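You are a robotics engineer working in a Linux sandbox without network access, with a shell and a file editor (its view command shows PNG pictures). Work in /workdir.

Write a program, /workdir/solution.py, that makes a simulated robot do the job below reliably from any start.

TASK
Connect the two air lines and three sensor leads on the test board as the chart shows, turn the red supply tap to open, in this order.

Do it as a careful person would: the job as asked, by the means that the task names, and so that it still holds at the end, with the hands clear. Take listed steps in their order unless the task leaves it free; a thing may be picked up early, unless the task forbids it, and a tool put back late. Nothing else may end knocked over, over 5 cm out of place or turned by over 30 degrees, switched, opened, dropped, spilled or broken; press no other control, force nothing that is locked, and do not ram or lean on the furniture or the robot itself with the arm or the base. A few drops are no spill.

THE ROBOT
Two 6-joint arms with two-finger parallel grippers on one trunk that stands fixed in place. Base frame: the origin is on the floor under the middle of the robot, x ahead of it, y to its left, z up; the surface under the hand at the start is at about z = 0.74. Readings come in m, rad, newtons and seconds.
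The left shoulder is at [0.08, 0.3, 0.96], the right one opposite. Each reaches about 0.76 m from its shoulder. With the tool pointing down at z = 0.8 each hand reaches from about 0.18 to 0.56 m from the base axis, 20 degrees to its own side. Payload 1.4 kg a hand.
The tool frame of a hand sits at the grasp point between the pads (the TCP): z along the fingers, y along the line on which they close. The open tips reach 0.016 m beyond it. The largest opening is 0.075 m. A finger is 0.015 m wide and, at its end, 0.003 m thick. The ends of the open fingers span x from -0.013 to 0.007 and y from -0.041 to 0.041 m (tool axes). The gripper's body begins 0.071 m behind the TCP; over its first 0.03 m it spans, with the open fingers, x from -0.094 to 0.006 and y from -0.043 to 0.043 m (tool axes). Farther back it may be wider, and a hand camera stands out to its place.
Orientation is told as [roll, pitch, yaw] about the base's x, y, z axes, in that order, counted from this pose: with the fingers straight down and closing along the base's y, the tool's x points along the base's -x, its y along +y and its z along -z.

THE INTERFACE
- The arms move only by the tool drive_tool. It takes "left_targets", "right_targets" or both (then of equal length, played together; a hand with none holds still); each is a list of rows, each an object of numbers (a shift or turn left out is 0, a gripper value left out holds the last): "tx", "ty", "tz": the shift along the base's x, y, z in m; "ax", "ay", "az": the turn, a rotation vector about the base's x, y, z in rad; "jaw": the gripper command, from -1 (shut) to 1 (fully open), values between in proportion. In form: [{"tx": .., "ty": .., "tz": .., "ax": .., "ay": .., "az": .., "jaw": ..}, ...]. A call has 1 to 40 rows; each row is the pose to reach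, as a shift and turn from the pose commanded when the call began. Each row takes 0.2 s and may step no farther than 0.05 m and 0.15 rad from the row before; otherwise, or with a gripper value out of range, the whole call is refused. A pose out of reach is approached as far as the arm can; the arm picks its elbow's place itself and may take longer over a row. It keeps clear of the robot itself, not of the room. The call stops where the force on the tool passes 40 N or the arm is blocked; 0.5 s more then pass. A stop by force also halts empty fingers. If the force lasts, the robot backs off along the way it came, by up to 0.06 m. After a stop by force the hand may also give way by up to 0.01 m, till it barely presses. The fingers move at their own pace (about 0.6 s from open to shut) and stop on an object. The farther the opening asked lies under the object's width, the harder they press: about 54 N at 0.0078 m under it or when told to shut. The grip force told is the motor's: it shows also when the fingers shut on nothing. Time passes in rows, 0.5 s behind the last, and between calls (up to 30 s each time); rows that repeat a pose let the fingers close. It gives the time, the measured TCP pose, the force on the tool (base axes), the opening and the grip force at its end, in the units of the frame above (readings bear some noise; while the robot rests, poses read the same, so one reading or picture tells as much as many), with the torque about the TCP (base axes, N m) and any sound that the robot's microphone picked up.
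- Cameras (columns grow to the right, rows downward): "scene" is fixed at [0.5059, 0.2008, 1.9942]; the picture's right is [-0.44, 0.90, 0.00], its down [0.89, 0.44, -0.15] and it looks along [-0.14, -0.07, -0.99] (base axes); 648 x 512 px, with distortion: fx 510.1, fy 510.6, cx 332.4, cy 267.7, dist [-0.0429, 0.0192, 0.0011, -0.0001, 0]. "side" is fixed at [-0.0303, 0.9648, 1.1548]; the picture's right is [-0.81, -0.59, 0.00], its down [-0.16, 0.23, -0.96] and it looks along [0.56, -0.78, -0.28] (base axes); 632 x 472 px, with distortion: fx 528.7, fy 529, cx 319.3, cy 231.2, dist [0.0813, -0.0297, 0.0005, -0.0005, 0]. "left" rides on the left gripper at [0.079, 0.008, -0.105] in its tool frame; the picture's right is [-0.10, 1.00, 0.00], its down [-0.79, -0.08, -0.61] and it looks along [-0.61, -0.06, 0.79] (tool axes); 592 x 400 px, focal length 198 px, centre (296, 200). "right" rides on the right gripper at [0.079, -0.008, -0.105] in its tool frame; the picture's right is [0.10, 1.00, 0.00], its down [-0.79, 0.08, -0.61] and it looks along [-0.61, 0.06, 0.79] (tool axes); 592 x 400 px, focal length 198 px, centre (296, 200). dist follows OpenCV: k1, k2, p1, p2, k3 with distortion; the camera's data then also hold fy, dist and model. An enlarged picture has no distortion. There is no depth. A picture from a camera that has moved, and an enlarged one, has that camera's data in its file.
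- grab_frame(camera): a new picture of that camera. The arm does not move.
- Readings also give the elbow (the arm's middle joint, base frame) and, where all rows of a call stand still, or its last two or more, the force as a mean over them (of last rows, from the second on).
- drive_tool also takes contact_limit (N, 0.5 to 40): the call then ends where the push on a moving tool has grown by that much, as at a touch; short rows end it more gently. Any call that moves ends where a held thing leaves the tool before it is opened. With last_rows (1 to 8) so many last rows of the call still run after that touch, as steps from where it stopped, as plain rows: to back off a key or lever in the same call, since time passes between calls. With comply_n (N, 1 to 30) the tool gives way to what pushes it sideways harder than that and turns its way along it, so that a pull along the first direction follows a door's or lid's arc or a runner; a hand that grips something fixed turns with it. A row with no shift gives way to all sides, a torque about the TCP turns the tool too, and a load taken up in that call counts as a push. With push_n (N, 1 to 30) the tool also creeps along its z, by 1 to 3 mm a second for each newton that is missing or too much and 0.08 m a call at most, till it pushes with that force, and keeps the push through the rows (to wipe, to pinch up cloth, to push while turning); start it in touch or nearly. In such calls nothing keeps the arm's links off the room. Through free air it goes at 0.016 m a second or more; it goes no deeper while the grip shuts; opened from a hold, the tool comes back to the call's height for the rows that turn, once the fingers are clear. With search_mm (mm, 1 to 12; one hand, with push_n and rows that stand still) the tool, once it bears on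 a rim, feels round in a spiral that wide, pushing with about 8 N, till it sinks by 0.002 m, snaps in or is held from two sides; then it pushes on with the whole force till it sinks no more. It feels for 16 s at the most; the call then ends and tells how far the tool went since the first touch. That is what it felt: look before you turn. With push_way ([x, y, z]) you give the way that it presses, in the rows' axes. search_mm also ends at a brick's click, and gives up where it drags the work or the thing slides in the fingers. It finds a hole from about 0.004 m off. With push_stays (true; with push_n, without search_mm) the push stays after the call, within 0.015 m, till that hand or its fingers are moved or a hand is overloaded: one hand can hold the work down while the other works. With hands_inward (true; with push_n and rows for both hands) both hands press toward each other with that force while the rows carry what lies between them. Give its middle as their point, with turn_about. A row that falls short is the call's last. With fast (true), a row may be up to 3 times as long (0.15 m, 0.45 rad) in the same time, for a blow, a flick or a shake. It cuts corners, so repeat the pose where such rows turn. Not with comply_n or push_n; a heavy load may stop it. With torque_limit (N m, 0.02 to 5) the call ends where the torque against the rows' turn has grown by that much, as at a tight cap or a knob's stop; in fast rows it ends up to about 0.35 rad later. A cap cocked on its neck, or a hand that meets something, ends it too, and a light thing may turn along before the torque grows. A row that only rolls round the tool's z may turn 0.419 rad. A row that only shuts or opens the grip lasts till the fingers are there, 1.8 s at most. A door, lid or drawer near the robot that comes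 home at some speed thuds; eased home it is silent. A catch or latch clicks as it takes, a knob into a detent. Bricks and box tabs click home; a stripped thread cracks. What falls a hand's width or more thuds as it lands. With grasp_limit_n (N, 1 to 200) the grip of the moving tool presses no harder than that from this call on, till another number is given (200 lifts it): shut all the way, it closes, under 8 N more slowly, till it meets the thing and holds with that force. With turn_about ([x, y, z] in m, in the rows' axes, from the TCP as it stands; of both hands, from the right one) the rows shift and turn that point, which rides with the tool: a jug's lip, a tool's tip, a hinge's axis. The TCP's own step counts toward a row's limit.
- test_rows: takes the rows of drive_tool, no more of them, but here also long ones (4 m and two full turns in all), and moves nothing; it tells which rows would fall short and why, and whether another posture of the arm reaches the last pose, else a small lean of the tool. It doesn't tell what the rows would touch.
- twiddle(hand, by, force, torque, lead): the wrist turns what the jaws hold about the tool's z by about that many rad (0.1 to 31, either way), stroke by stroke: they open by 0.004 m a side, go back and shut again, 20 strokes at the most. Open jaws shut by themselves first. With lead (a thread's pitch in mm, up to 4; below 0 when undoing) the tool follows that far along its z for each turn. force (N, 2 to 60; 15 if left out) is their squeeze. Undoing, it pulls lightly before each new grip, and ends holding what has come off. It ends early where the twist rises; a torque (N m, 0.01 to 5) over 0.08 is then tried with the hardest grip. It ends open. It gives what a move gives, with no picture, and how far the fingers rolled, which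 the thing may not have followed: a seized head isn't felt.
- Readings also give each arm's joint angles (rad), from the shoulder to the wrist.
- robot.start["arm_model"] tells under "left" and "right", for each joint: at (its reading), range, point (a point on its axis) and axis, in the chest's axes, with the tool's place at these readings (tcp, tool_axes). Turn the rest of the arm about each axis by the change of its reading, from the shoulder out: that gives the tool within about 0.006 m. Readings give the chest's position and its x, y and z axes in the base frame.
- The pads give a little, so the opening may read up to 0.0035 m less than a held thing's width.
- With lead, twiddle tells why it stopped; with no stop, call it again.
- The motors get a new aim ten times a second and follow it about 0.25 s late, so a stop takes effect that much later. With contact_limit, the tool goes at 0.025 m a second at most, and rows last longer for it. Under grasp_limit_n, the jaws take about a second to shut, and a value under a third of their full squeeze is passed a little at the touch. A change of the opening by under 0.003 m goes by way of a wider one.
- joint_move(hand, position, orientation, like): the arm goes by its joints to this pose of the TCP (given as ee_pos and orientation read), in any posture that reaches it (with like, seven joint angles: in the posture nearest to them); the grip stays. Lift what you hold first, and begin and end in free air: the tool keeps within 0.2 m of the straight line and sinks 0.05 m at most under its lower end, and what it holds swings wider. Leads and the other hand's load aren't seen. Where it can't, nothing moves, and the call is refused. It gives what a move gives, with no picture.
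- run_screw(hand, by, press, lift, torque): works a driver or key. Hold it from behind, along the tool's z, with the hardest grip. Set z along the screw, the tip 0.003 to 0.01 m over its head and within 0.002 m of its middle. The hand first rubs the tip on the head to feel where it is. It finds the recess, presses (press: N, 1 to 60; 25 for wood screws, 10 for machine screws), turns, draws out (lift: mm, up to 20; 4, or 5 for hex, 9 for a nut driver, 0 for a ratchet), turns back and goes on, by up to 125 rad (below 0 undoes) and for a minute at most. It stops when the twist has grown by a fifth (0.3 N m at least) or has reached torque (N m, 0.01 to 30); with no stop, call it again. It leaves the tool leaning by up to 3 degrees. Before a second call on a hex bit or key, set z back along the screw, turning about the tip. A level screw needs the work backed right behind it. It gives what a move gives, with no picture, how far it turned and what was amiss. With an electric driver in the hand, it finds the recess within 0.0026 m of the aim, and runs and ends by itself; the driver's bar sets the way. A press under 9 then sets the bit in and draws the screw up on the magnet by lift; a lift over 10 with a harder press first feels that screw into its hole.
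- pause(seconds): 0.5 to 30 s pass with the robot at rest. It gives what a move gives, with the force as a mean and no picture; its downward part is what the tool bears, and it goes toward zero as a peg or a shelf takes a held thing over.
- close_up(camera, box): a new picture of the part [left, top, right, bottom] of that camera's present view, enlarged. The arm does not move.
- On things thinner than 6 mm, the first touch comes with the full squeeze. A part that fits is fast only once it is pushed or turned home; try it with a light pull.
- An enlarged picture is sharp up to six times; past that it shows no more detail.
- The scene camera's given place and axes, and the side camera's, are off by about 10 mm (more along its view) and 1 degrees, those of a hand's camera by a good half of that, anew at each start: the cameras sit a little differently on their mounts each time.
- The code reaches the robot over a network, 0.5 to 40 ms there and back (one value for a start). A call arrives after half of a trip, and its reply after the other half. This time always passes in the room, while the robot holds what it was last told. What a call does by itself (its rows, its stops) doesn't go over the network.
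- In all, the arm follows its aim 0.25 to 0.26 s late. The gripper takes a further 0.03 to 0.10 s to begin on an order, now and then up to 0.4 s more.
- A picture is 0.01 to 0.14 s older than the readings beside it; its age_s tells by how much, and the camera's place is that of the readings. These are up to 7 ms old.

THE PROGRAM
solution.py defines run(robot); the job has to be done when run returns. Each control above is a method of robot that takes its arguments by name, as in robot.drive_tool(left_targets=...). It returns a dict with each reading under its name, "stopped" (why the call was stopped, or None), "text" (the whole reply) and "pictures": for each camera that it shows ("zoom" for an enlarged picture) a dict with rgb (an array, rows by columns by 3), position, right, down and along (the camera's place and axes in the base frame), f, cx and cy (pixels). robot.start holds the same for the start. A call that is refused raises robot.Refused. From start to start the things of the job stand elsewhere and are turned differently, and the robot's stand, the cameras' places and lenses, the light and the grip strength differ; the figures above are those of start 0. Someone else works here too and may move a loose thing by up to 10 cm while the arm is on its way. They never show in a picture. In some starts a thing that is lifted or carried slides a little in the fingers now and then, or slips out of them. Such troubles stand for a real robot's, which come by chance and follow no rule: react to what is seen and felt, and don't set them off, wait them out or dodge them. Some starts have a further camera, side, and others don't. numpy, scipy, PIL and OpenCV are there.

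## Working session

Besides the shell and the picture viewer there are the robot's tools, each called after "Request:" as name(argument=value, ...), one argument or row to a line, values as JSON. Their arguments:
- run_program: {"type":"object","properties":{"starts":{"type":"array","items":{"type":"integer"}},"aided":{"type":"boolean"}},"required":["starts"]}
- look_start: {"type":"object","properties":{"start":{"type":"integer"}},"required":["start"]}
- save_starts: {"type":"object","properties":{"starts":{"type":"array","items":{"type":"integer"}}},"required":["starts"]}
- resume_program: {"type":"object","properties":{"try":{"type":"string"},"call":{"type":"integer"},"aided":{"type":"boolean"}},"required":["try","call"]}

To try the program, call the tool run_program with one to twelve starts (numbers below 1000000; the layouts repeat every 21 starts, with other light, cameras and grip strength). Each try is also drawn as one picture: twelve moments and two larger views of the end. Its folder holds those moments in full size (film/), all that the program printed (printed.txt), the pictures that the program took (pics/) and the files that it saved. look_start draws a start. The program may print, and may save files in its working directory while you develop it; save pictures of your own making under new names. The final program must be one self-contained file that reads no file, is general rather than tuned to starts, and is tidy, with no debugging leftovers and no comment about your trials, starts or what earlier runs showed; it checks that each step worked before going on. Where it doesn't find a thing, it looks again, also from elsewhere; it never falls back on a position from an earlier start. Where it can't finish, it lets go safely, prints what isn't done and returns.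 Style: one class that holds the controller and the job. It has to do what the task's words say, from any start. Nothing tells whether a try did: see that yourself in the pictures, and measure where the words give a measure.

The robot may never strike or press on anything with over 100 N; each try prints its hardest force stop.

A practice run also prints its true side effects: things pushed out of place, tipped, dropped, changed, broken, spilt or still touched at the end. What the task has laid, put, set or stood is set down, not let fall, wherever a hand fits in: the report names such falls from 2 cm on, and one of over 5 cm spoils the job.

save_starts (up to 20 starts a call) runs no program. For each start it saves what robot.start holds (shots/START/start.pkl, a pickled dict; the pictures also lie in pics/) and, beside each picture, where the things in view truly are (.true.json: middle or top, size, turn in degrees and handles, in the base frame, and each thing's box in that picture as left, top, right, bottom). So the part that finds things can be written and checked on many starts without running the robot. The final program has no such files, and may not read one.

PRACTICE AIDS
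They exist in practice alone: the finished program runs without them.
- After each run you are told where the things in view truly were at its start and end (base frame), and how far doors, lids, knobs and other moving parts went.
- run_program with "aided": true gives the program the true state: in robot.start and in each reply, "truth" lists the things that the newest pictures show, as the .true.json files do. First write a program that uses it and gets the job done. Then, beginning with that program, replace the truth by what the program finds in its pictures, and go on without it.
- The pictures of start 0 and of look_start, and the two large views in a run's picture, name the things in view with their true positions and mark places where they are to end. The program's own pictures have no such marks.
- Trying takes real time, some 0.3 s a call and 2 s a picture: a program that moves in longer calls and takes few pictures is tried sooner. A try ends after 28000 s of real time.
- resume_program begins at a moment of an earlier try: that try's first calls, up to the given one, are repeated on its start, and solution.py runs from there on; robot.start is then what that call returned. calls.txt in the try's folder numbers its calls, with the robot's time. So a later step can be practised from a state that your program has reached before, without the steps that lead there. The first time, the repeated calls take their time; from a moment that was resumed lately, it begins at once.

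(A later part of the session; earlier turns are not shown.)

```bash
cd /workdir && cat src/a_head.py src/b_vis.py | head -520
```

```text
"""Plugs the air lines and sensor leads into the test board, then opens the supply tap.

Everything is measured with the hand cameras. A model of the board and a model of a plug are
fitted to the edges in the pictures, so that each move is made relative to what the hand sees.
Lengths are in metres and angles in radians.
"""
from contextlib import suppress
from itertools import product
from types import SimpleNamespace

import cv2
import numpy as np
from scipy import ndimage
from scipy.optimize import least_squares
from scipy.spatial.transform import Rotation

MM = 0.001
DEG = np.pi / 180
X, Y, Z = np.eye(3)
TOOL_DOWN = np.diag([-1.0, 1.0, -1.0])
JOINTS = [0, 1, 3, 4, 5, 6]
TABLE_Z = 0.74
CLEAR_Z, HOIST_Z, HOIST_REACH = 0.87, 1.35, 0.53
FRONT_LIMIT, SIDE_LIMIT = 0.255, 0.58
STAND_BOX = np.array([[-0.2, -0.445, 0.0], [0.18, 0.445, 0.842]])
SPARE_TRIES = 14

# The chart: for each lead, the hand on its side and its two sockets, in the order in which they are mostly filled.
CHART = {
    "blue": ("left", "A", "OPEN"),
    "red": ("left", "B", "SHUT"),
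    "yellow": ("right", "JAW", "X1"),
    "green": ("right", "CAP", "X2"),
    "grey": ("right", "END", "X3"),
}
LEAD_OF = {name: colour for colour, (_, *names) in CHART.items() for name in names}

# The board's frame: origin on its front face, midway between the valve's sockets; x into the
# face, y to the left, z up. A block is (right side, left side, colour, sockets).
BLOCKS = [
    (60 * MM, 160 * MM, "steel", {"SHUT": 135.9 * MM, "OPEN": 84.0 * MM}),
    (-50 * MM, 50 * MM, "blue", {"A": 26.0 * MM, "B": -26.0 * MM}),
    (-215 * MM, -66 * MM, "black", {"X1": -89.3 * MM, "X2": -140.6 * MM, "X3": -192.0 * MM}),
    (-277 * MM, -235 * MM, "orange", {"CAP": -256.2 * MM}),
    (-333 * MM, -291 * MM, "orange", {"JAW": -312.5 * MM}),
    (-390 * MM, -348 * MM, "orange", {"END": -368.8 * MM}),
]
SOCKETS = {name: y for block in BLOCKS for name, y in block[3].items()}
SOCKET_HEIGHT = 43 * MM
BLOCK_TOP, BLOCK_FOOT, BLOCK_SETBACK = 35.6 * MM, -29.4 * MM, 1.4 * MM
RING_RADII = (9.95 * MM, 6.7 * MM)
HOLE_RADIUS = {"steel": 3.4 * MM, "blue": 3.4 * MM, "orange": 4.8 * MM}
# What the hand must keep out of: the plate, the blocks, the sensor heads, the tap and the rod end.
BOARD_BOXES = np.array([[[0, -414, -45], [86, 186, -29]], [[0, -391, -45], [60, 161, 36]], [[38, -377, 0], [54, -248, 66]],
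                        [[22, -24, 0], [70, 24, 62]], [[15, 160, -14], [45, 180, 14]]]) * MM
SEAT_BOXES = np.array([[[-50, -8, -8], [0, 8, 8]], [[-70, -12, -12], [-50, 12, 3]]]) * MM
BOARD_ENDS = {"left": 186 * MM, "right": -414 * MM}
SCREWS = [np.array([x, y, -29.4]) * MM for x in (15.5, 72) for y in (175.6, -403.6)]
TAP_MIDDLE, TAP_HALF_SIZE, TAP_ROUNDING = np.array([46, 0, 52]) * MM, np.array([6, 22, 9]) * MM, 2 * MM
FACE_RGB = {"steel": (140, 143, 150), "blue": (40, 75, 140), "black": (35, 35, 35), "orange": (200, 65, 20)}
RING_RGB, PLATE_RGB, HOLE_RGB = (175, 172, 160), (135, 135, 142), (45, 45, 45)

# A plug's frame: origin at the rear of its barrel, with distances counted toward the nose.
PLUG_RADIUS = 7.5 * MM
AIR_PLUG = SimpleNamespace(barrel=22 * MM, collar=34 * MM, tip=47.5 * MM, home=33 * MM, boot=(3.9 * MM, 5 * MM))
SENSOR_PLUG = SimpleNamespace(barrel=23 * MM, collar=35 * MM, tip=44 * MM, home=35 * MM, boot=(3.6 * MM, 4.8 * MM))
BOOT_LENGTH = 10 * MM
LEAD_LENGTH, LEAD_RADIUS, LEAD_STEP = 420 * MM, 3 * MM, 5 * MM

# Colour lies in the plane of log blue/red and log green/magenta, with the table as white.
# Each class has a hue, a half-width of that hue and a least saturation.
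HUES = {"blue": (-5 * DEG, 22 * DEG, 0.42), "red": (213 * DEG, 16 * DEG, 0.4), "yellow": (150 * DEG, 18 * DEG, 0.3),
        "green": (80 * DEG, 28 * DEG, 0.2), "brass": (158 * DEG, 14 * DEG, 0.3), "orange": (183 * DEG, 13 * DEG, 0.7)}
# The mix of red, green and blue in which each colour stands out from anything neutral.
OPPONENT = {"blue": (-1, 0, 1), "red": (1, -1, 0), "yellow": (0.3, 0.7, -1), "green": (-0.5, 1, -0.5),
            "grey": (-5, 0, 5), "brass": (0.3, 0.7, -1)}

# One finger in the tool frame: x, thickness and z at its corners, as a lower and an upper hull.
FINGER = (np.array([[7, 3, 16], [-6, 3, 16], [7, 7, -5], [-26, 7, -5], [7, 19, -26], [-45, 15, -26]]) * MM,
          np.array([[7, 19, -26], [-45, 15, -26], [7, 33, -50], [-94, 22, -52], [7, 33, -70], [-94, 25, -70]]) * MM)
FINGER_TIP = np.array([7, 0, 16]) * MM
FULL_OPENING = 75 * MM
PICK_OPENING, PINCH_OPENING, FREEING_OPENING = 32 * MM, 20 * MM, 60 * MM
# A plug's tip starts for the socket from here, and is aimed at these spots in turn; it rises a little as it is pushed.
RUN_IN = np.array([-6, 0, 2]) * MM
MOUTH_SPOTS = np.array([[0, 0, -1.1], [0, 0, -0.3], [0, 0, -2], [0, 1.2, -1.1], [0, -1.2, -1.1], [0, 0, -3.3], [0, 0, 1]]) * MM
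# A plug that trails on its lead rolls easily, so leads are drawn slowly: this far in each row.
LEAD_PACE = 5 * MM

# How far each joint's aim must lead it before friction lets it move, and its stiffness in N m.
SLACK = np.array([0.0085, 0.021, 0.016, 0.019, 0.015, 0.010])
STIFFNESS = np.array([80.0, 80.0, 80.0, 11.0, 10.0, 10.0])
# How far the joints' zeros, the tool's attitude and the board's pose may be from what is first taken for them.
DOUBTS = np.array([0.01, 0.01, 0.01, 0.04, 0.04, 0.04, 0.03, 0.03, 0.03, 0.1, 0.1, 0.005, 0.1])
LOST_AIM = 0.015
STRAIGHT_ELBOW = 0.45
JOINT_MARGIN = 0.06


def unit(v):
    return v / np.maximum(np.linalg.norm(v, axis=-1, keepdims=True), 1e-12)


def turn(vector):
    """Rotation matrix of a rotation vector."""
    return cv2.Rodrigues(np.asarray(vector, float))[0]


def turn_vector(matrix):
    return Rotation.from_matrix(matrix).as_rotvec()


def attitude(pitch, yaw=0.0, roll=0.0):
    """Tool axes with the fingers pitched forward, rolled about the heading, and the heading yawed."""
    return turn(yaw * Z) @ turn(roll * X) @ turn(-pitch * Y) @ TOOL_DOWN


def heading(angle):
    return np.array([np.cos(angle), np.sin(angle), 0.0])


def wrap(angle):
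    return (angle + np.pi) % (2 * np.pi) - np.pi


def plug_shape(colour):
    return AIR_PLUG if CHART[colour][0] == "left" else SENSOR_PLUG


def middle_of(plug):
    return plug.rear + 11 * MM * plug.axis


def length(v):
    return float(np.linalg.norm(v))


def bearing(v):
    return np.arctan2(v[1], v[0])


# ---------------------------------------------------------------------------------- pictures

def make_view(picture, white=None):
    """A picture with its camera, balanced so that the table is neutral."""
    rgb = picture["rgb"].astype(np.float32)
    if white is None:
        pixels = rgb[::4, ::4].reshape(-1, 3)
        top, low = pixels.max(1), pixels.min(1)
        pale = pixels[(top > 90) & (top < 250) & (low > 0.72 * top)]
        white = np.median(pale / pale.mean(1, keepdims=True), 0) if len(pale) > 200 else np.ones(3)
    axes = Rotation.from_matrix(np.array([picture["right"], picture["down"], picture["along"]])).as_matrix()
    rgb = np.minimum(rgb / np.float32(white), np.float32(255 / max(white)))
    return SimpleNamespace(rgb=rgb, white=white, axes=axes, eye=np.array(picture["position"]),
                           f=picture["f"], centre=np.array([picture["cx"], picture["cy"]]) - 0.5,
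                           hidden=np.zeros(rgb.shape[:2], np.uint8), masks={})


def project(view, points):
    local = (points - view.eye) @ view.axes.T
    return view.f * local[..., :2] / np.maximum(local[..., 2:], 5 * MM) + view.centre


def depth_of(view, points):
    return (points - view.eye) @ view.axes[2]


def ray(view, pixels):
    """Direction through a pixel, scaled to a depth of one."""
    flat = (np.asarray(pixels, float) - view.centre) / view.f
    return np.concatenate([flat, np.ones_like(flat[..., :1])], -1) @ view.axes


def on_level(view, pixels, z):
    rays = ray(view, pixels)
    return view.eye + rays * (z - view.eye[2]) / np.minimum(rays[..., 2:], -1e-3)


def sample(image, pixels):
    grid = pixels.reshape(len(pixels), -1, 2).astype(np.float32)
    values = cv2.remap(image, grid, None, cv2.INTER_LINEAR, borderMode=cv2.BORDER_REPLICATE)
    return values.reshape(pixels.shape[:-1] + image.shape[2:])


def in_sight(view, pixels, margin=3):
    height, width = view.hidden.shape
    inside = np.all((pixels > margin) & (pixels < np.array([width, height]) - 1 - margin), axis=-1)
    return inside & (sample(view.hidden, pixels) == 0)


def fill_hull(view, mask, points):
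    hull = cv2.convexHull(np.clip(project(view, points), -5000, 5000).astype(np.int32))
    cv2.fillConvexPoly(mask, hull, 255)


def finger_hulls(width):
    """Corner sets of both fingers in the tool frame at this opening."""
    return [(np.vstack([part, part * [1, 0, 1]]) + width / 2 * Y) * [1, side, 1] for side in (1, -1) for part in FINGER]


def hide_hand(view, position, axes, width):
    """Marks the pixels that the hand itself covers."""
    body = np.array([[x, y, z] for x in (-94, 10) for y in (-62, 62) for z in (-56, -110)]) * MM
    for hull in finger_hulls(width) + [body]:
        fill_hull(view, view.hidden, position + hull @ axes.T)
    size = 2 * int(view.f / 150) + 1
    view.hidden = cv2.dilate(view.hidden, np.ones((size, size), np.uint8))


def hide_plug(view, plug):
    """Marks the pixels that a plug covers."""
    shape, rear, axis = plug_shape(plug.colour), plug.rear, plug.axis
    side = unit(np.cross(Z, axis))
    ring = np.array([np.cos(a) * side + np.sin(a) * np.cross(axis, side) for a in np.arange(12) * 30 * DEG])
    for first, last, radius in ((0, shape.collar, 9 * MM), (shape.collar, shape.tip, 5 * MM), (-50 * MM, 0, 6 * MM)):
        fill_hull(view, view.hidden, np.vstack([rear + s * axis + radius * ring for s in (first, last)]))


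def colour_mask(view, colour):
    """How surely each pixel has this colour, from 0 to 1."""
    if colour not in view.masks:
        smooth = cv2.GaussianBlur(view.rgb, (0, 0), 1.0 if colour == "grey" else 0.6)
        red, green, blue = np.moveaxis(np.log(smooth + 8), -1, 0)
        cool, leafy = blue - red, green - (red + blue) / 2
        bright = smooth.max(-1)
        if colour == "grey":
            neutral = np.where((np.abs(cool) < 0.14) & (np.abs(leafy) < 0.08) & (bright > 70), cool, 0)
            step = max(int(view.f / 50), 1)
            ground = ndimage.percentile_filter(neutral[::step, ::step], 35, 15)
            cool = cool - cv2.resize(ground, cool.shape[::-1])
            mask = np.clip((cool - 0.025) / 0.03, 0, 1) * (cool < 0.3) * (np.abs(leafy) < 0.09) * (bright > 50)
        else:
            hue, spread, least = HUES[colour]
            aside = np.abs(wrap(np.arctan2(leafy, cool) - hue))
            mask = (np.clip((np.hypot(cool, leafy) / least - 0.8) / 0.4, 0, 1)
                    * np.clip((spread - aside) / (3 * DEG) + 0.5, 0, 1) * (bright > 35))
        view.masks[colour] = mask.astype(np.float32) * (view.hidden == 0)
    return view.masks[colour]


def silhouette(view, colour):
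    """The picture with nothing in it but the shapes of this colour."""
    return colour_mask(view, colour)[..., None] * np.float32(60 * unit(np.array(OPPONENT[colour], float)))


def image_edges(view, edges):
    """Pixels of model edges (points, tangents, points on their strong side, colour mixes) and their normals."""
    points, tangents, inner, _ = edges
    pixels = project(view, points)
    along = unit(project(view, points + tangents * 0.1 * MM) - pixels)
    normals = np.stack([-along[:, 1], along[:, 0]], 1)
    normals *= np.sign(np.sum(normals * (project(view, inner) - pixels), 1, keepdims=True) + 1e-9)
    return pixels, normals


def find_edges(image, pixels, normals, mixes, reach):
    """Distance along each normal to the steepest rise of that edge's colour mix, and how steep it is."""
    steps = np.arange(-reach - 3, reach + 3.01, 0.5)
    across = np.stack([-normals[:, 1], normals[:, 0]], 1)
    grid = (pixels[:, None, None] + normals[:, None, None] * steps[:, None, None]
            + across[:, None, None] * np.array([-1.2, 0, 1.2])[:, None])
    profile = np.einsum("nstc,nc->ns", sample(image, grid), mixes) / 3
    slope = ndimage.gaussian_filter1d(profile, 1.8, axis=1, order=1)[:, 5:-5] * 2
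    steps = steps[5:-5]
    best = np.argmax((slope * np.exp(-0.5 * (steps / (1.2 * reach)) ** 2))[:, 1:-1], 1) + 1
    before, peak, after = (slope[np.arange(len(best)), best + k] for k in (-1, 0, 1))
    fine = np.clip(0.25 * (before - after) / np.minimum(before - 2 * peak + after, -1e-6), -0.5, 0.5)
    return steps[best] + fine, peak * (peak >= np.maximum(before, after))


def fit_edges(view, image, model, spread, reaches, start=None):
    """Parameters, with a prior of zero and this spread, at which the model's edges lie on the picture's."""
    params = np.zeros(len(spread)) if start is None else np.array(start, float)
    for reach in reaches:
        edges = model(params)
        pixels, normals = image_edges(view, edges)
        seen = in_sight(view, pixels)
        offsets, steep = find_edges(image, pixels, normals, edges[3], reach)
        weights = seen * np.clip((steep - 1.5) / 6, 0, 1)
        slopes = np.stack([np.sum((project(view, model(params + 1e-5 * step)[0]) - pixels) * normals, 1) / 1e-5
                           for step in np.eye(len(spread))], 1)
        scale = max(0.25 * reach, 0.5)
        change = np.zeros(len(spread))
        for _ in range(6):
            robust = weights / (1 + ((offsets - slopes @ change) / scale) ** 2) ** 2 / (2 * scale) ** 2
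            normal = slopes.T @ (slopes * robust[:, None]) + np.diag(spread ** -2.0)
            change = np.linalg.solve(normal, slopes.T @ (robust * offsets) - params / spread ** 2)
        params = params + change
    good = (weights > 0.25) & (np.abs(offsets - slopes @ change) < 1.2)
    return SimpleNamespace(params=params, count=int(good.sum()), share=good.sum() / max(seen.sum(), 1), good=good)  #dbg
    return SimpleNamespace(params=params, count=int(good.sum()), share=good.sum() / max(seen.sum(), 1))


# ------------------------------------------------------------------------------------- board

def board_edges(eye, filled):
    """Points on the rings, holes, screws and block outlines that show from this place in the board's frame."""
    rows = []
    angles = np.arange(0.1, 2 * np.pi, np.pi / 8)
    for right, left, colour, sockets in BLOCKS:
        face = np.array(FACE_RGB[colour], float)
        circles = [(RING_RADII[0], -1, unit(RING_RGB - face)), (RING_RADII[1], 1, unit(RING_RGB - face))]
        if colour in HOLE_RADIUS:
            circles.append((HOLE_RADIUS[colour], 1, unit(face - HOLE_RGB)))
        for name, y in sockets.items():
            for radius, outward, mix in circles[:1] if name in filled else circles:
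                for spoke in np.outer(np.cos(angles), Y) + np.outer(np.sin(angles), Z):
                    if name not in filled or spoke @ unit((eye - y * Y) * (0, 1, 1)) > -0.4:
                        rows.append((y * Y + radius * spoke, np.cross(X, spoke), outward * spoke, mix))
        for y in np.arange(right + 5 * MM, left - 4 * MM, 5 * MM):
            rows.append((np.array([BLOCK_SETBACK, y, BLOCK_TOP]), Y, Z, unit(np.ones(3))))
            if colour != "steel":
                rows.append((np.array([BLOCK_SETBACK, y, BLOCK_FOOT]), Y, Z, unit(face - PLATE_RGB)))
        for y, inward in ((right, 1), (left, -1)) if colour != "steel" else ():
            for z in np.arange(BLOCK_FOOT + 4 * MM, 10 * MM, 4 * MM):
                if 0 < inward * (eye[1] - y) * (z - BLOCK_FOOT) < 11 * MM * (eye[2] - z):
                    rows.append((np.array([BLOCK_SETBACK, y, z]), Z, inward * Y, unit(face - PLATE_RGB)))
    for screw in SCREWS:
        if np.sign(screw[1]) * (screw[1] - eye[1]) * screw[0] < 10 * MM * (screw[0] - eye[0]):
            rows += [(screw + 5 * MM * spoke, np.cross(Z, spoke), spoke, unit(np.ones(3))) for spoke in map(heading, angles)]
    points, tangents, rising, mixes = (np.array(column) for column in zip(*rows))
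    return points, tangents, points + rising * 0.5 * MM, mixes


def placed(edges, origin, axes):
    return origin + edges[0] @ axes.T, edges[1] @ axes.T, origin + edges[2] @ axes.T, edges[3]


def best_shift(view, edges, reach, step):
    """The shift in the picture, within reach pixels, that lays the most model edges on matching slopes."""
    pixels, normals = image_edges(view, edges)
    key = ("slopes", step)
    if key not in view.masks:
        small = cv2.GaussianBlur(view.rgb, (0, 0), 0.6 * step)[::step, ::step]
        slopes = np.dstack([np.gradient(small, axis=1), np.gradient(small, axis=0)])
        view.masks[key] = slopes * (view.hidden[::step, ::step, None] == 0)
    size = int(reach / step) + 1
    padded = np.pad(view.masks[key], ((size, size), (size, size), (0, 0)))
    height, width = view.masks[key].shape[:2]
    votes = np.zeros((2 * size + 1,) * 2, np.float32)
    for (column, row), normal, mix in zip(np.round(pixels / step).astype(int), normals, edges[3]):
        if 0 <= column < width and 0 <= row < height:
            patch = padded[row:row + 2 * size + 1, column:column + 2 * size + 1]
            votes += np.tanh(patch @ np.outer(normal, mix).ravel().astype(np.float32) / 12)
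    row, column = np.unravel_index(np.argmax(votes), votes.shape)
    return votes[row, column], (np.array([column, row]) - size) * step


def solid_patches(view, colour, level):
    """Middles of the broad patches of a colour, taken to lie at this height, the largest first."""
    solid = cv2.morphologyEx((colour_mask(view, colour) > 0.5).astype(np.uint8), cv2.MORPH_CLOSE, np.ones((3, 3), np.uint8))
    solid = cv2.morphologyEx(solid, cv2.MORPH_OPEN, np.ones((11, 11), np.uint8))
    _, _, stats, middles = cv2.connectedComponentsWithStats(solid)
    points = [on_level(view, middles[k], level) for k in 1 + np.argsort(-stats[1:, cv2.CC_STAT_AREA])]
    return [point for point in points if length(point - view.eye) < 0.7]


def guess_board(view):
    """Rough poses of the board from its blue valve, turned toward the orange sensors or square on."""
    level = TABLE_Z + SOCKET_HEIGHT
    guesses = []
    for valve in solid_patches(view, "blue", level + 20 * MM)[:2]:
        sensors = [point for point in solid_patches(view, "orange", level + 20 * MM) if 0.2 < length(point - valve) < 0.45]
        yaws = [bearing(valve - sensors[0]) - np.pi / 2] if sensors else []
        for yaw in sorted(yaws + [0.0], key=lambda a: abs(a) < 8 * DEG and a != 0):
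            guesses.append((np.r_[valve[:2], level] - 14 * MM * heading(yaw), turn(yaw * Z)))
    return guesses


def fit_board(view, origin, axes, near, doubt, filled):
    """Pose of the board, from a guess that is good to about doubt at the board's point near."""
    local = SimpleNamespace(eye=(view.eye - origin) @ axes)
    edges = board_edges(local.eye, filled)
    seats = [plug_edges(local, LEAD_OF[name], SOCKETS[name] * Y - plug_shape(LEAD_OF[name]).home * X, X, True) for name in filled]
    with_plugs = [np.vstack(parts) for parts in zip(edges, *seats)]
    pivot = origin + axes @ near
    depth = depth_of(view, pivot)
    per_mm = view.f / depth * MM

    def pose(params):
        turned = turn(params[3:]) @ axes
        return pivot + params[:3] - turned @ near, turned

    def model(params):
        return placed(edges, *pose(params))

    trials = [np.r_[(pivot - view.eye) * farther, 0, 0, 0] for farther in (-doubt / depth / 2, 0, doubt / depth / 2)]
    if doubt > 25 * MM:
        trials = [np.r_[t[:3], roll * view.axes[2] + yaw * view.axes[1]] for t in trials
                  for roll in (-3 * DEG, 0, 3 * DEG) for yaw in (-3 * DEG, 0, 3 * DEG)]
    found = [best_shift(view, placed(with_plugs, *pose(t)), doubt / MM * per_mm, max(1, round(per_mm))) for t in trials]
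    best = int(np.argmax([votes for votes, _ in found]))
    start = trials[best]
    start[:3] += found[best][1] * depth_of(view, pivot + start[:3]) / view.f @ view.axes[:2]
    spread = np.array([20 * MM] * 3 + [(5 if doubt > 25 * MM else 2) * DEG] * 3)
    reaches = [max(2.0, mm * per_mm) for mm in (3, 2.5, 2, 1.5, 1, 0.7, 0.7)]
    fit = fit_edges(view, view.rgb, model, spread, reaches, start)
    fit.origin, fit.axes = pose(fit.params)
    fit.edges = model(fit.params)  #dbg
    return fit


def faces_agree(view, origin, axes):
    """Whether each socket in sight has its block's colour round it, as it has not when the fit is a socket off."""
    ring = 15 * MM * np.array([turn(angle * X) @ Y for angle in np.arange(16) * np.pi / 8])
    for _, _, colour, sockets in BLOCKS:
        for y in sockets.values():
            pixels = project(view, origin + (y * Y + ring) @ axes.T)
            pixels = pixels[in_sight(view, pixels)]
            if len(pixels) >= 8:
                shares = {other: sample(colour_mask(view, other), pixels).mean() for other in ("blue", "orange")}
                if shares.get(colour, 1 - max(shares.values())) < 0.3:
                    return False
    return True


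# ------------------------------------------------------------------------------------- plugs

def plug_edges(view, colour, rear, axis, behind):
    """Outline of a plug's coloured boot and barrel; behind tells from which end it is seen."""
    shape = plug_shape(colour)
    offset = view.eye - rear
    up = unit(offset - axis * (offset @ axis))
    side = np.cross(axis, up)
    rows = []
    for sign in (1, -1):
        flanks = [(s, PLUG_RADIUS) for s in np.linspace(2 * MM, shape.barrel - 2 * MM, 9)]
        flanks += [(-BOOT_LENGTH * (1 - k), np.interp(k, (0, 1), shape.boot)) for k in (0.1, 0.25, 0.4)]
        for s, radius in flanks:
            graze = sign * np.arccos(min(radius / (offset @ up), 1))
            rows.append((s, radius, graze, 0, 0, -1))
        rows += [(shape.barrel - 0.3 * MM, PLUG_RADIUS - 0.2 * MM, sign * a * DEG, 1, -1, 0) for a in (6, 18, 30, 42, 54, 66)]
        corners = (103, 112, 121, 130) if behind else (77, 68, 59, 50)
        rows += [(0.3 * MM, PLUG_RADIUS - 0.25 * MM, sign * a * DEG, 1, 1, -1) for a in corners]
    s, radius, angle, rim, forward, outward = (np.array(column)[:, None] for column in zip(*rows))
    spokes = np.cos(angle) * up + np.sin(angle) * side
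    points = rear + s * axis + radius * spokes
    tangents = np.where(rim > 0, np.cross(axis, spokes), axis)
    inner = points + (forward * axis + outward * spokes) * 0.5 * MM
    mix = unit(np.array(OPPONENT[colour], float)) * (5 if colour == "grey" else 1)
    return points, tangents, inner, np.tile(mix, (len(rows), 1))


def seen_from_behind(view, rear, axis):
    return (rear - view.eye) @ axis > 0


def other_leads(view, colour):
    """How surely each pixel shows a lead of another colour."""
    if (colour, "others") not in view.masks:
        view.masks[colour, "others"] = np.max([colour_mask(view, other) for other in CHART if other != colour], 0)
    return view.masks[colour, "others"]


def plug_likeness(view, colour, rears, axes):
    """Rough scores, from 0 to 1, for many poses of a plug at once; a lead may lie across it."""
    sights = unit(rears + 11 * MM * axes - view.eye)
    sides = unit(np.cross(axes, sights))
    onward = np.cross(sights, sides)
    slant = np.sum(axes * sights, 1, keepdims=True)
    barrel = axes * plug_shape(colour).barrel
    frames = np.stack([sides * MM, onward * MM, barrel, onward * np.abs(slant) * PLUG_RADIUS, onward * slant * PLUG_RADIUS], 1)
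    mask = colour_mask(view, colour)
    maybe = np.maximum(mask, 0.7 * other_leads(view, colour))

    def share(image, marks):
        """Mean at mirrored marks: sideways, onward, along the barrel, and by the bulge of its two ends."""
        marks = np.vstack([marks, np.multiply(marks, (-1, 1, 1, 1, 1))])
        return sample(image, project(view, rears[:, None] + marks @ frames)).mean(1)

    inside = [(5.5, 0, 0.1, 0, 0), (5.5, 0, 0.5, 0, 0), (5.5, -1, 1, 0, 0.4), (2.5, -2.5, 1, 0, 0.9)]
    body = share(maybe, inside) ** 2 * np.minimum(share(mask, inside) / 0.6, 1)
    tail = share(maybe, [(1, -3, 0, -1, 0), (0, -9, 0, -1, 0)])
    flanks = share(mask, [(9.7, 0, along, 0, 0) for along in (0.05, 0.5, 0.95)])
    shoulders = share(mask, [(6.8, -3, 0, -0.6, 0), (7.5, -7, 0, -1, 0)])
    nose = share(mask, [(1.5, 2.5, 1, 0, 1), (4, 3, 1, 0.4, 0.4)])
    return body * (0.3 + 0.7 * tail) * (1 - 0.9 * flanks) * (1 - 0.7 * shoulders) * (1 - 0.8 * nose)


def plug_score(view, colour, rear, axis):
    """How well the outline in the picture bears out a plug here, from 0 to 1."""
    shape = plug_shape(colour)
    edges = plug_edges(view, colour, rear, axis, seen_from_behind(view, rear, axis))
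    pixels, normals = image_edges(view, edges)
    step = normals * max(1.3, 1.4 * MM * view.f / depth_of(view, rear))
    mask = colour_mask(view, colour)
    inside = sample(mask, pixels + step)
    seen = in_sight(view, pixels - step, 1) * (1 - sample(other_leads(view, colour), pixels + step) * (1 - inside))
    agree = inside * (1 - sample(mask, pixels - step))
    up = unit(np.cross(np.cross(axis, view.eye - rear), axis))
    spine = np.array([rear + s * axis + r * up for s, r in
                      ((-8 * MM, 0), (-16 * MM, 0), (shape.barrel + 5 * MM, PLUG_RADIUS), (shape.barrel + 9 * MM, PLUG_RADIUS))])
    tail, collar = sample(mask, project(view, spine)).reshape(2, 2).mean(1)
    if shape is AIR_PLUG:
        collar = 1 - sample(colour_mask(view, "brass"), project(view, spine[2:])).mean()
    return agree @ seen / max(seen.sum(), 0.6 * len(seen)) * (0.6 + 0.2 * tail + 0.2 * (1 - collar))


def fit_plug(view, colour, rear, axis, spread, start=None, reach=3.0, image=None):
    """Refines a plug's pose; spread is along the line of sight, sideways and upward of it, then of yaw and pitch."""
    sight = unit(rear + 11 * MM * axis - view.eye)
    shifts = np.array([sight, unit(np.cross(view.axes[1], sight)), unit(np.cross(sight, np.cross(sight, view.axes[1])))])
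    side = unit(np.cross(Z, axis))
    tilts = np.array([side, np.cross(axis, side)])
    behind = seen_from_behind(view, rear, axis)

    def pose(params):
        turned = unit(axis + params[3:] @ tilts)
        return rear + 11 * MM * (axis - turned) + params[:3] @ shifts, turned

    per_mm = view.f / depth_of(view, rear) * MM
    reaches = [max(2.0, mm * per_mm) for mm in np.geomspace(reach, 0.6, 7)]
    fit = fit_edges(view, view.rgb if image is None else image, lambda params: plug_edges(view, colour, *pose(params), behind),
                    np.array(spread), reaches, start)
    fit.rear, fit.axis = pose(fit.params)
    fit.score = plug_score(view, colour, fit.rear, fit.axis) * min(0.45 + fit.share, 1)
    fit.colour = colour
    return fit
```

```bash
cd /workdir && sed -n 380,554p src/b_vis.py; cat src/c_kin.py
```

```text
def plug_spots(view, colour, level):
    """Rough poses of plugs that lie at about this height, the likeliest first."""
    height = view.eye[2] - level
    per_mm = view.f * MM * -view.axes[2, 2] / height
    stride = max(int(2 * per_mm), 1)
    dense = cv2.blur(colour_mask(view, colour), (2 * int(5 * per_mm) + 1,) * 2)
    pixels = np.argwhere(dense[::stride, ::stride] > 0.3)[:, ::-1] * stride
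    offsets = on_level(view, pixels, level) - view.eye
    offsets = offsets[np.linalg.norm(offsets, axis=1) < 0.55]
    if len(offsets) == 0:
        return []
    offsets = np.vstack([offsets[::len(offsets) // 900 + 1] * scale for scale in (0.86, 1.0, 1.12)])
    axes = np.tile([heading(angle) for angle in np.arange(24) * 15 * DEG], (len(offsets), 1))
    offsets = np.repeat(offsets, 24, 0)
    rears, sights = view.eye + offsets - 11 * MM * axes, unit(offsets)
    scores = np.concatenate([plug_likeness(view, colour, rears[k:k + 20000], axes[k:k + 20000]) for k in range(0, len(axes), 20000)])
    scores *= 1 - 0.3 * np.abs(offsets[:, 2] / height + 1)
    spots = []
    while scores.max() > 0.3 and len(spots) < 14:
        best = np.argmax(scores)
        spots.append((rears[best], axes[best]))
        scores[(np.linalg.norm(np.cross(sights, offsets[best]), axis=1) < 7 * MM) & (axes @ axes[best] > 0.6)] = 0
    return spots


def fit_held(view, colour, rear, axis):
    """Pose of the plug between the fingers, which may have slid or tilted."""
    spread = (0.4 * MM, 1 * MM, 4 * MM, 1.5 * DEG, 8 * DEG)
    fits = [fit_plug(view, colour, rear, axis, spread, (0, 0, slide, 0, 0)) for slide in (0, -3 * MM, 3 * MM)]
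    return max(fits, key=lambda fit: fit.count)


def off_sight(view, point, other):
    """How far another point lies from the line of sight to this one."""
    return length(np.cross(unit(point - view.eye), other - view.eye))


def refine_plug(view, colour, rear, axis, floor, doubt):
    """Fits a plug that is about here, first to its silhouette; its axis cannot lie lower than floor."""
    spread = np.array([doubt, 15 * MM, 15 * MM, 15 * DEG, 6 * DEG])
    for _ in range(2):
        rough = fit_plug(view, colour, rear, axis, spread, None, 3.0, silhouette(view, colour))
        plug = max(rough, fit_plug(view, colour, rear, axis, spread, rough.params, 1.5), key=lambda fit: fit.score + 0.1 * (fit is not rough))
        if middle_of(plug)[2] > floor - 5 * MM:
            break
        axis = heading(bearing(plug.axis))
        rear = on_level(view, project(view, middle_of(plug)), floor) - 11 * MM * axis
        spread[0] = 1.5 * MM
    return plug


def find_plugs(view, colour, floor, known=None):
    """All plugs of this colour that lie on the table or at the height of a known one, the clearest first."""
    guesses = plug_spots(view, colour, known.rear[2]) + [(known.rear, known.axis)] if known else plug_spots(view, colour, floor)
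    kept = []
    for plug in sorted((refine_plug(view, colour, *guess, floor, 10 * MM) for guess in guesses), key=lambda fit: -fit.score):
        if plug.score > 0.5 and all(off_sight(view, middle_of(plug), middle_of(other)) > 11 * MM for other in kept):
            kept.append(plug)
    return kept


def clutter(view, thing, radius, opening):
    """The share of the table that leads cover where the fingers come down, left and right of a round thing."""
    side = unit(np.cross(Z, thing.axis))
    spots = np.array([[middle_of(thing) + along * thing.axis + sign * aside * side + (2.5 * MM - radius) * Z
                       for along in np.arange(-10, 11, 2.5) * MM for aside in np.linspace(radius + 3 * MM, opening / 2 + 4 * MM, 5)]
                      for sign in (1, -1)])
    return sample(np.maximum(colour_mask(view, thing.colour), other_leads(view, thing.colour)), project(view, spots)).mean(1)


# ------------------------------------------------------------------------------------- leads

def trace_lead(view, colour, start, angle, levels):
    """Points, a step apart and at these heights, that follow a lead from near a start for as far as it shows."""
    own = cv2.GaussianBlur(colour_mask(view, colour), (0, 0), 1.2 * MM * view.f / depth_of(view, start))
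    worth = np.maximum(2.2 * own - 1, 0.9 * other_leads(view, colour) - 1)
    asides, angles = (grid.ravel() for grid in np.meshgrid(np.arange(-8, 9, 2) * MM, angle + np.arange(-2, 3) * 10 * DEG))
    paths = (start + np.outer(asides, heading(angle + 90 * DEG)))[:, None]
    scores, best, best_score = -np.abs(asides) / (8 * MM), paths[0], 0
    for level in levels:
        parents, bends = (grid.ravel() for grid in np.meshgrid(np.arange(len(paths)), np.arange(-2, 3)))
        angles = angles[parents] + bends * 10 * DEG
        ends = paths[parents, -1] + LEAD_STEP * np.stack([np.cos(angles), np.sin(angles), 0 * angles], 1)
        ends[:, 2] = level
        pixels = project(view, ends)
        scores = scores[parents] - 0.07 * bends ** 2 + np.where(in_sight(view, pixels), sample(worth, pixels), -0.4).ravel()
        order = np.argsort(-scores)
        cells = np.round(np.c_[ends[order, :2] / (1.5 * MM), angles[order] / (10 * DEG)])
        kept = order[np.sort(np.unique(cells, axis=0, return_index=True)[1])[:300]]
        paths, angles, scores = np.concatenate([paths[parents[kept]], ends[kept, None]], 1), angles[kept], scores[kept]
        if scores[0] > best_score:
            best, best_score = paths[0], scores[0]
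        elif scores[0] < best_score - 7:
            break
    return best


def centre_lead(view, part):
    """Moves a short stretch onto the lead that shows next to it; its score tells how well it then lies on it."""
    shifts, angles = (grid.ravel() for grid in np.meshgrid(np.arange(-12, 13) * MM, bearing(part.axis) + np.arange(-6, 7) * 5 * DEG))
    axes = np.array([heading(angle) for angle in angles])
    middles = middle_of(part) + np.outer(shifts, unit(np.cross(Z, part.axis)))
    own = cv2.GaussianBlur(colour_mask(view, part.colour), (0, 0), 1.2 * MM * view.f / depth_of(view, part.rear))
    scores = sample(own, project(view, middles[:, None] + axes[:, None] * np.arange(-12, 13, 3)[:, None] * MM)).mean(1)
    best = np.argmax(scores - 0.01 * np.abs(shifts) / MM)
    part.rear, part.axis, part.score = middles[best] - 11 * MM * axes[best], axes[best], scores[best]


def covered(view, board, colour, other):
    """The area over which another lead breaks the line of this one beside the board, and so lies on top of it."""
    per_mm = view.f * MM / (view.eye[2] - TABLE_Z)
    own = (colour_mask(view, colour) > 0.4).astype(np.uint8)
    joined = cv2.morphologyEx(own, cv2.MORPH_CLOSE, cv2.getStructuringElement(cv2.MORPH_ELLIPSE, (2 * int(12 * per_mm) + 1,) * 2))
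    pixels = np.argwhere((joined > own) & (colour_mask(view, other) > 0.6))[:, ::-1]
    places = (on_level(view, pixels, TABLE_Z) - board[0]) @ board[1]
    beside = (places[:, 0] < -20 * MM) | (places[:, 1] > BOARD_ENDS["left"] + 30 * MM) | (places[:, 1] < BOARD_ENDS["right"] - 30 * MM)
    return np.sum(beside & (np.linalg.norm(on_level(view, pixels, TABLE_Z) - view.eye, axis=1) < 0.38)) / per_mm ** 2


# --------------------------------------------------------------------------------------- tap

def tap_edges(view, middle, axes, outline):
    """Points on the outline of the tap's rounded bar; an edge of the outline is (its axis, a corner)."""
    rows = []
    for along, corner in outline:
        for share in np.linspace(-0.85, 0.85, 9 if along == 1 else 4):
            core = middle + axes @ (np.where(np.arange(3) == along, share, corner) * (TAP_HALF_SIZE - TAP_ROUNDING))
            outward = unit(np.cross(axes[:, along], core - view.eye))
            outward *= np.sign(outward @ (core - middle))
            rows.append((core + TAP_ROUNDING * outward, axes[:, along], core, unit(np.array(OPPONENT["red"], float))))
    return tuple(np.array(column) for column in zip(*rows))


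def fit_tap(view, middle, angle):
    """Middle and angle of the tap's red bar, from a guess of them."""
    red = [point for point in solid_patches(view, "red", middle[2]) if length(point - middle) < 35 * MM]
    middle, axes = red[0] if red else middle, turn(angle * Z)
    corners = [(along, np.insert(signs, along, 0)) for along in range(3) for signs in ((1, 1), (1, -1), (-1, 1), (-1, -1))]
    spread = np.array([10 * MM, 10 * MM, 8 * MM, 2 * DEG, 2 * DEG, 20 * DEG])
    per_mm = view.f / depth_of(view, middle) * MM
    for image, reach in ((silhouette(view, "red"), 8), (silhouette(view, "red"), 3), (view.rgb, 1.2)):
        eye = (view.eye - middle) @ axes
        outline = [(along, corner) for along, corner in corners if np.sum(corner * eye > TAP_HALF_SIZE - TAP_ROUNDING) == 1]
        fit = fit_edges(view, image, lambda params: tap_edges(view, middle + params[:3], turn(params[3:]) @ axes, outline),
                        spread, [max(2.0, mm * per_mm) for mm in np.geomspace(reach, 0.7, 6)])
        middle, axes = middle + fit.params[:3], turn(fit.params[3:]) @ axes
    fit.middle, fit.angle = middle, bearing(axes[:, 0])
    fit.edges = tap_edges(view, middle, axes, outline); fit.axes = axes  #dbg
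    return fit


def find_fingertips(view, expected):
    """Pixels of the dark fingertips, each the highest point of its finger near where it is expected."""
    per_mm = view.f / 135
    bright = cv2.GaussianBlur(view.rgb, (0, 0), 0.7).max(-1)
    tips = []
    for column, row in np.round(expected).astype(int):
        wide, high = int(18 * per_mm), int(16 * per_mm)
        left, top = max(column - wide, 0), max(row - high, 0)
        window = bright[top:row + high + int(8 * per_mm), left:column + wide]
        dark, pale = np.percentile(window, 3), np.median(window[:high])
        if pale < 1.6 * dark + 10:
            return None
        labels, _ = ndimage.label(window < dark + 0.45 * (pale - dark))
        finger = labels == np.argmax(np.bincount(labels[-1], minlength=2)[1:]) + 1
        rows, columns = np.nonzero(finger)
        if len(rows) == 0:
            return None
        end = rows <= rows.min() + 1.2 * per_mm
        if rows.min() == 0 or np.ptp(columns[end]) > 5 * per_mm:
            return None
        tips.append([left + columns[end].mean(), top + rows.min() - 0.5])
    return np.array(tips)



# -------------------------------------------------------------------------------------- arms

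def make_arm(start, name):
    """An arm's chain in the base frame, as its motors have it and as it truly is, with what is learnt while it works."""
    model = start["arm_model"][name]
    chest, chest_axes = np.array(start["chest position"]), np.array(start["chest axes"]).T
    limits = np.array(model["range"])[JOINTS].T + [[JOINT_MARGIN], [-JOINT_MARGIN]]
    limits[0, 2] = STRAIGHT_ELBOW
    motors = SimpleNamespace(
        at=np.array(model["at"])[JOINTS], limits=limits, spindles=unit(np.array(model["axis"])[JOINTS]) @ chest_axes.T,
        points=chest + np.array(model["point"])[JOINTS] @ chest_axes.T, tcp=chest + chest_axes @ model["tcp"],
        tool=chest_axes @ Rotation.from_matrix(np.array(model["tool_axes"]).T).as_matrix())
    return SimpleNamespace(**vars(motors), motors=motors, name=name, side=1 if name == "left" else -1,
                           aim=None, aim_doubt=np.full(6, LOST_AIM ** 2), slack=SLACK.copy(),
                           camera=None, white=None, sightings=[], board=None, held=None)


def correct_arm(arm):
    """Finds the joints' true zeros, the tool's true attitude and the board's pose from all sightings of the board."""
    def adopt(errors):
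        arm.at, arm.tool = arm.motors.at - errors[:6], arm.motors.tool @ turn(errors[6:9])
        arm.tcp = arm.motors.tcp + (arm.motors.tool - arm.tool) @ FINGER_TIP
        arm.board = first + errors[9:12], turn((yaw + errors[12]) * Z)

    def misfit(scaled):
        adopt(scaled * DOUBTS)
        (origin, axes), rows = arm.board, [scaled]
        for joints, near, point, seen_axes in arm.sightings:
            position, hand, _ = forward(arm, joints)
            error = np.r_[(position + hand @ point - origin - axes @ near) / (1.5 * MM), turn_vector(hand @ seen_axes @ axes.T) / (0.4 * DEG)]
            rows.append(error / (1 + error @ error / 12) ** 0.25)
        return np.concatenate(rows)

    first, yaw = np.r_[arm.board[0][:2], TABLE_Z + SOCKET_HEIGHT], bearing(arm.board[1][:, 0])
    fit = least_squares(misfit, np.zeros(len(DOUBTS)), max_nfev=25)
    adopt(fit.x * DOUBTS)
    dbg('corrected', len(arm.sightings), fit.x[:9] * DOUBTS[:9] / DEG, arm.board[0] / MM, bearing(arm.board[1][:, 0]) / DEG, np.sqrt(np.mean(fit.fun[13:].reshape(-1, 6) ** 2, 0)), quiet=len(arm.sightings) > 7)  #dbg


def forward(arm, joints):
    """Position and axes of the tool at these joint angles, and the Jacobian."""
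    rotation, shift = np.eye(3), np.zeros(3)
    spindles, points = np.empty((2, 6, 3))
    for k, angle in enumerate(joints - arm.at):
        spindles[k], points[k] = rotation @ arm.spindles[k], rotation @ arm.points[k] + shift
        rotation = rotation @ turn(arm.spindles[k] * angle)
        shift = points[k] - rotation @ arm.points[k]
    position = rotation @ arm.tcp + shift
    return position, rotation @ arm.tool, np.vstack([np.cross(spindles, position - points).T, spindles.T])


def solve(arm, position, axes, joints, limits=None):
    """Joint angles near the given ones for a pose of the tool, and by how much they miss it.

    Where the pose is out of reach, the attitude gives way sooner than the position.
    """
    low, high = arm.limits if limits is None else limits
    weights = np.array([1, 1, 1, 0.1, 0.1, 0.1])
    joints = np.clip(joints, low, high)
    for _ in range(40):
        reached, reached_axes, jacobian = forward(arm, joints)
        error = weights * np.r_[position - reached, turn_vector(axes @ reached_axes.T)]
        pull = jacobian.T @ (weights * error)
        free = ~(((joints <= low) & (pull < 0)) | ((joints >= high) & (pull > 0)))
        jacobian = weights[:, None] * jacobian * free
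        step = np.linalg.solve(jacobian.T @ jacobian + (1e-6 + error @ error) * np.eye(6), jacobian.T @ error)
        joints = np.clip(joints + step, low, high)
        if np.abs(step).max() < 1e-4:
            break
    return joints, length(error)


def posture(arm, position, axes):
    """Joint angles for a pose of the tool with the elbow up, and by how much they miss it."""
    swivel = -arm.side * bearing(position - arm.points[0])
    roll = np.clip(swivel + arm.side * wrap(bearing(axes[:, 1]) - np.pi / 2), -2, 2)
    return solve(arm, position, axes, np.array([swivel, 0.7, 1.7, 0.5, 1.57, roll]))


def spare_reach(arm, position, axes):
    """The least angle that any joint has left at this pose; negative where it is out of reach."""
    joints, miss = posture(arm, position, axes)
    return -miss if miss > 0.5 * MM else min(np.min(joints - arm.limits[0]), np.min(arm.limits[1] - joints))


def plan_path(arm, joints, poses, pace):
    """Joint angles, a row apart, that take the tool straight from pose to pose and ease it into the last."""
    path = [joints]
    for leg, pose in enumerate(poses, 1):
        start, end = path[-1], posture(arm, *pose)[0]
        here, goal = forward(arm, start)[0], forward(arm, end)[0]
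        count = int(max(length(goal - here), np.abs(end - start).max() / 3.5) / pace) + 1
        shares = np.arange(1, count + 1) / count
        if leg == len(poses) and length(goal - here) > 4 * MM:
            shares = np.r_[shares[:-1], 1 - 0.4 / count, 1 - 0.12 / count, 1]
        for share in shares:
            between = start + share * (end - start)
            path.append(solve(arm, here + share * (goal - here), forward(arm, between)[1], between)[0])


def learn_aim(arm, goal, reached, run_up):
    """Corrects the aim that the motors are taken to have, and each joint's slack, after a free move."""
    noise = np.sum((np.linalg.pinv(forward(arm, goal)[2])[:, :3] * 1.1 * MM) ** 2, 1) + 0.002 ** 2
    shortfall = goal - reached
    arm.aim_doubt += 0.0012 ** 2
    if np.any(shortfall ** 2 > 16 * (noise + arm.aim_doubt)):
        arm.aim_doubt[:] = LOST_AIM ** 2
    driven = np.abs(run_up) > 0.006
    gain = driven * arm.aim_doubt / (arm.aim_doubt + noise)
    change = gain * shortfall
    arm.aim = arm.aim - change / max(np.abs(change).max() / (2 * LOST_AIM), 1)
    arm.aim_doubt *= 1 - gain
    weight = driven * 0.0012 ** 2 / (0.0012 ** 2 + noise) * (1 - gain)
    arm.slack = np.clip(arm.slack + np.minimum(weight, 0.1) * np.sign(run_up) * shortfall, 0.4 * SLACK, 2 * SLACK)


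def grip_pose(plug, pitch, roll, flip):
    """The tool's pose for gripping a plug's barrel from its rear or, flipped, from its nose."""
    axis = -plug.axis if flip else plug.axis
    yaw = bearing(axis)
    axes = attitude(pitch + np.arcsin(axis[2]), yaw, roll)
    corner = middle_of(plug) - 7 * MM * axis - 5.3 * MM * (turn(roll * heading(yaw)) @ Z)
    return corner - axes @ FINGER_TIP, axes


def hand_points(arm, opening):
    """Points spread over the fingers, the gripper's body and the camera, in the tool frame."""
    body = np.array([[x, y, z] for x in (-94, -44, 6) for y in (-50, 0, 50) for z in (-71, -100)]) * MM
    camera = arm.camera.eye + np.array([[x, y, z] for x in (-12, 12) for y in (-12, 12) for z in (0, -24)]) * MM @ arm.camera.axes
    fingers = np.vstack([(2 * hull[:, None] + hull[None]).reshape(-1, 3) / 3 for hull in finger_hulls(opening)])
    return np.vstack([fingers, body, camera])


def box_clearance(boxes, points):
    """The least distance of these points from these boxes; negative inside them."""
    outside = np.maximum(boxes[:, 0] - points[:, None], points[:, None] - boxes[:, 1])
    return np.min(np.linalg.norm(np.maximum(outside, 0), axis=-1) + np.minimum(outside.max(-1), 0))


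def board_clearance(board, points, filled=()):
    """The least distance of these points from the board and the plugs in these sockets."""
    boxes = np.array(list(BOARD_BOXES) + [box + SOCKETS[name] * Y for name in filled for box in SEAT_BOXES])
    return box_clearance(boxes, (points - board[0]) @ board[1])


def clearance(arm, points, filled):
    """The least distance of these points, as they are or a little lifted, from the board and the robot's stand."""
    return min(board_clearance(arm.board, np.vstack([points, points + 25 * MM * Z]), filled), box_clearance(STAND_BOX[None], points))


def table_level(arm):
    return arm.board[0][2] - SOCKET_HEIGHT


def plan_grip(arm, thing, filled, opening=PICK_OPENING):
    """The best way to grip a plug or a stretch of lead, or None. Only some grips let a plug go home directly."""
    best = None
    hand = hand_points(arm, opening)
    for flip, pitch, roll in product((False, True), np.array([28, 24, 32, 36, 40, 14, 0, -14]) * DEG, np.array([0, 8, -8, 16, -16]) * DEG):
        direct = not flip and pitch > 20 * DEG
        if opening == PICK_OPENING:
            cost = abs(pitch - 28 * DEG) / DEG + 0.6 * abs(roll) / DEG + 40 * (not direct) + 40 * flip
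        else:
            cost = 0.4 * abs(pitch - 10 * DEG) / DEG + 2 * abs(roll) / DEG + 5 * flip
        if best and cost > best.cost:
            continue
        position, axes = grip_pose(thing, pitch, roll, flip)
        points = position + hand @ axes.T
        clear = min(clearance(arm, points, filled), points[-8:, 2].min() - table_level(arm) - 5 * MM)
        if clear < 0:
            continue
        spare = min(spare_reach(arm, position + lift * Z, axes) for lift in (0, 30 * MM))
        cost += max(8 * MM - clear, 0) / MM * 4 + max(0.15 - spare, 0) * 60
        if spare > 0.01 and (best is None or cost < best.cost):
            best = SimpleNamespace(cost=cost, way=(pitch, roll, flip), direct=direct)
    return best


def holding_pose(held, rear, plug_axes):
    """The tool's pose that puts the held plug's rear here, with its nose along the first of these axes."""
    side = -np.sign(held.axis[0]) * unit(Y - held.axis * held.axis[1])
    axes = plug_axes @ np.array([held.axis, side, np.cross(held.axis, side)])
    return rear - axes @ held.rear, axes


def aloft(arm, place, z):
    """The tool's pose at this height over a place, or as near as the arm reaches, tipped up the more the higher it is."""
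    outward = (place - arm.points[0]) * (1, 1, 0)
    position = arm.points[0] + outward * min(HOIST_REACH / length(outward), 1)
    return np.r_[position[:2], z], attitude(np.interp(z, (0.85, HOIST_Z), (28, 100)) * DEG, 0.5 * bearing(outward))


def tap_pose(middle, angle):
    """The tool's pose for gripping across the tap's bar, leaning along it to gain reach."""
    axes = attitude(22 * DEG, angle - 90 * DEG)
    return middle - 7 * MM * (Z + heading(angle - 90 * DEG)) - axes @ FINGER_TIP, axes
```

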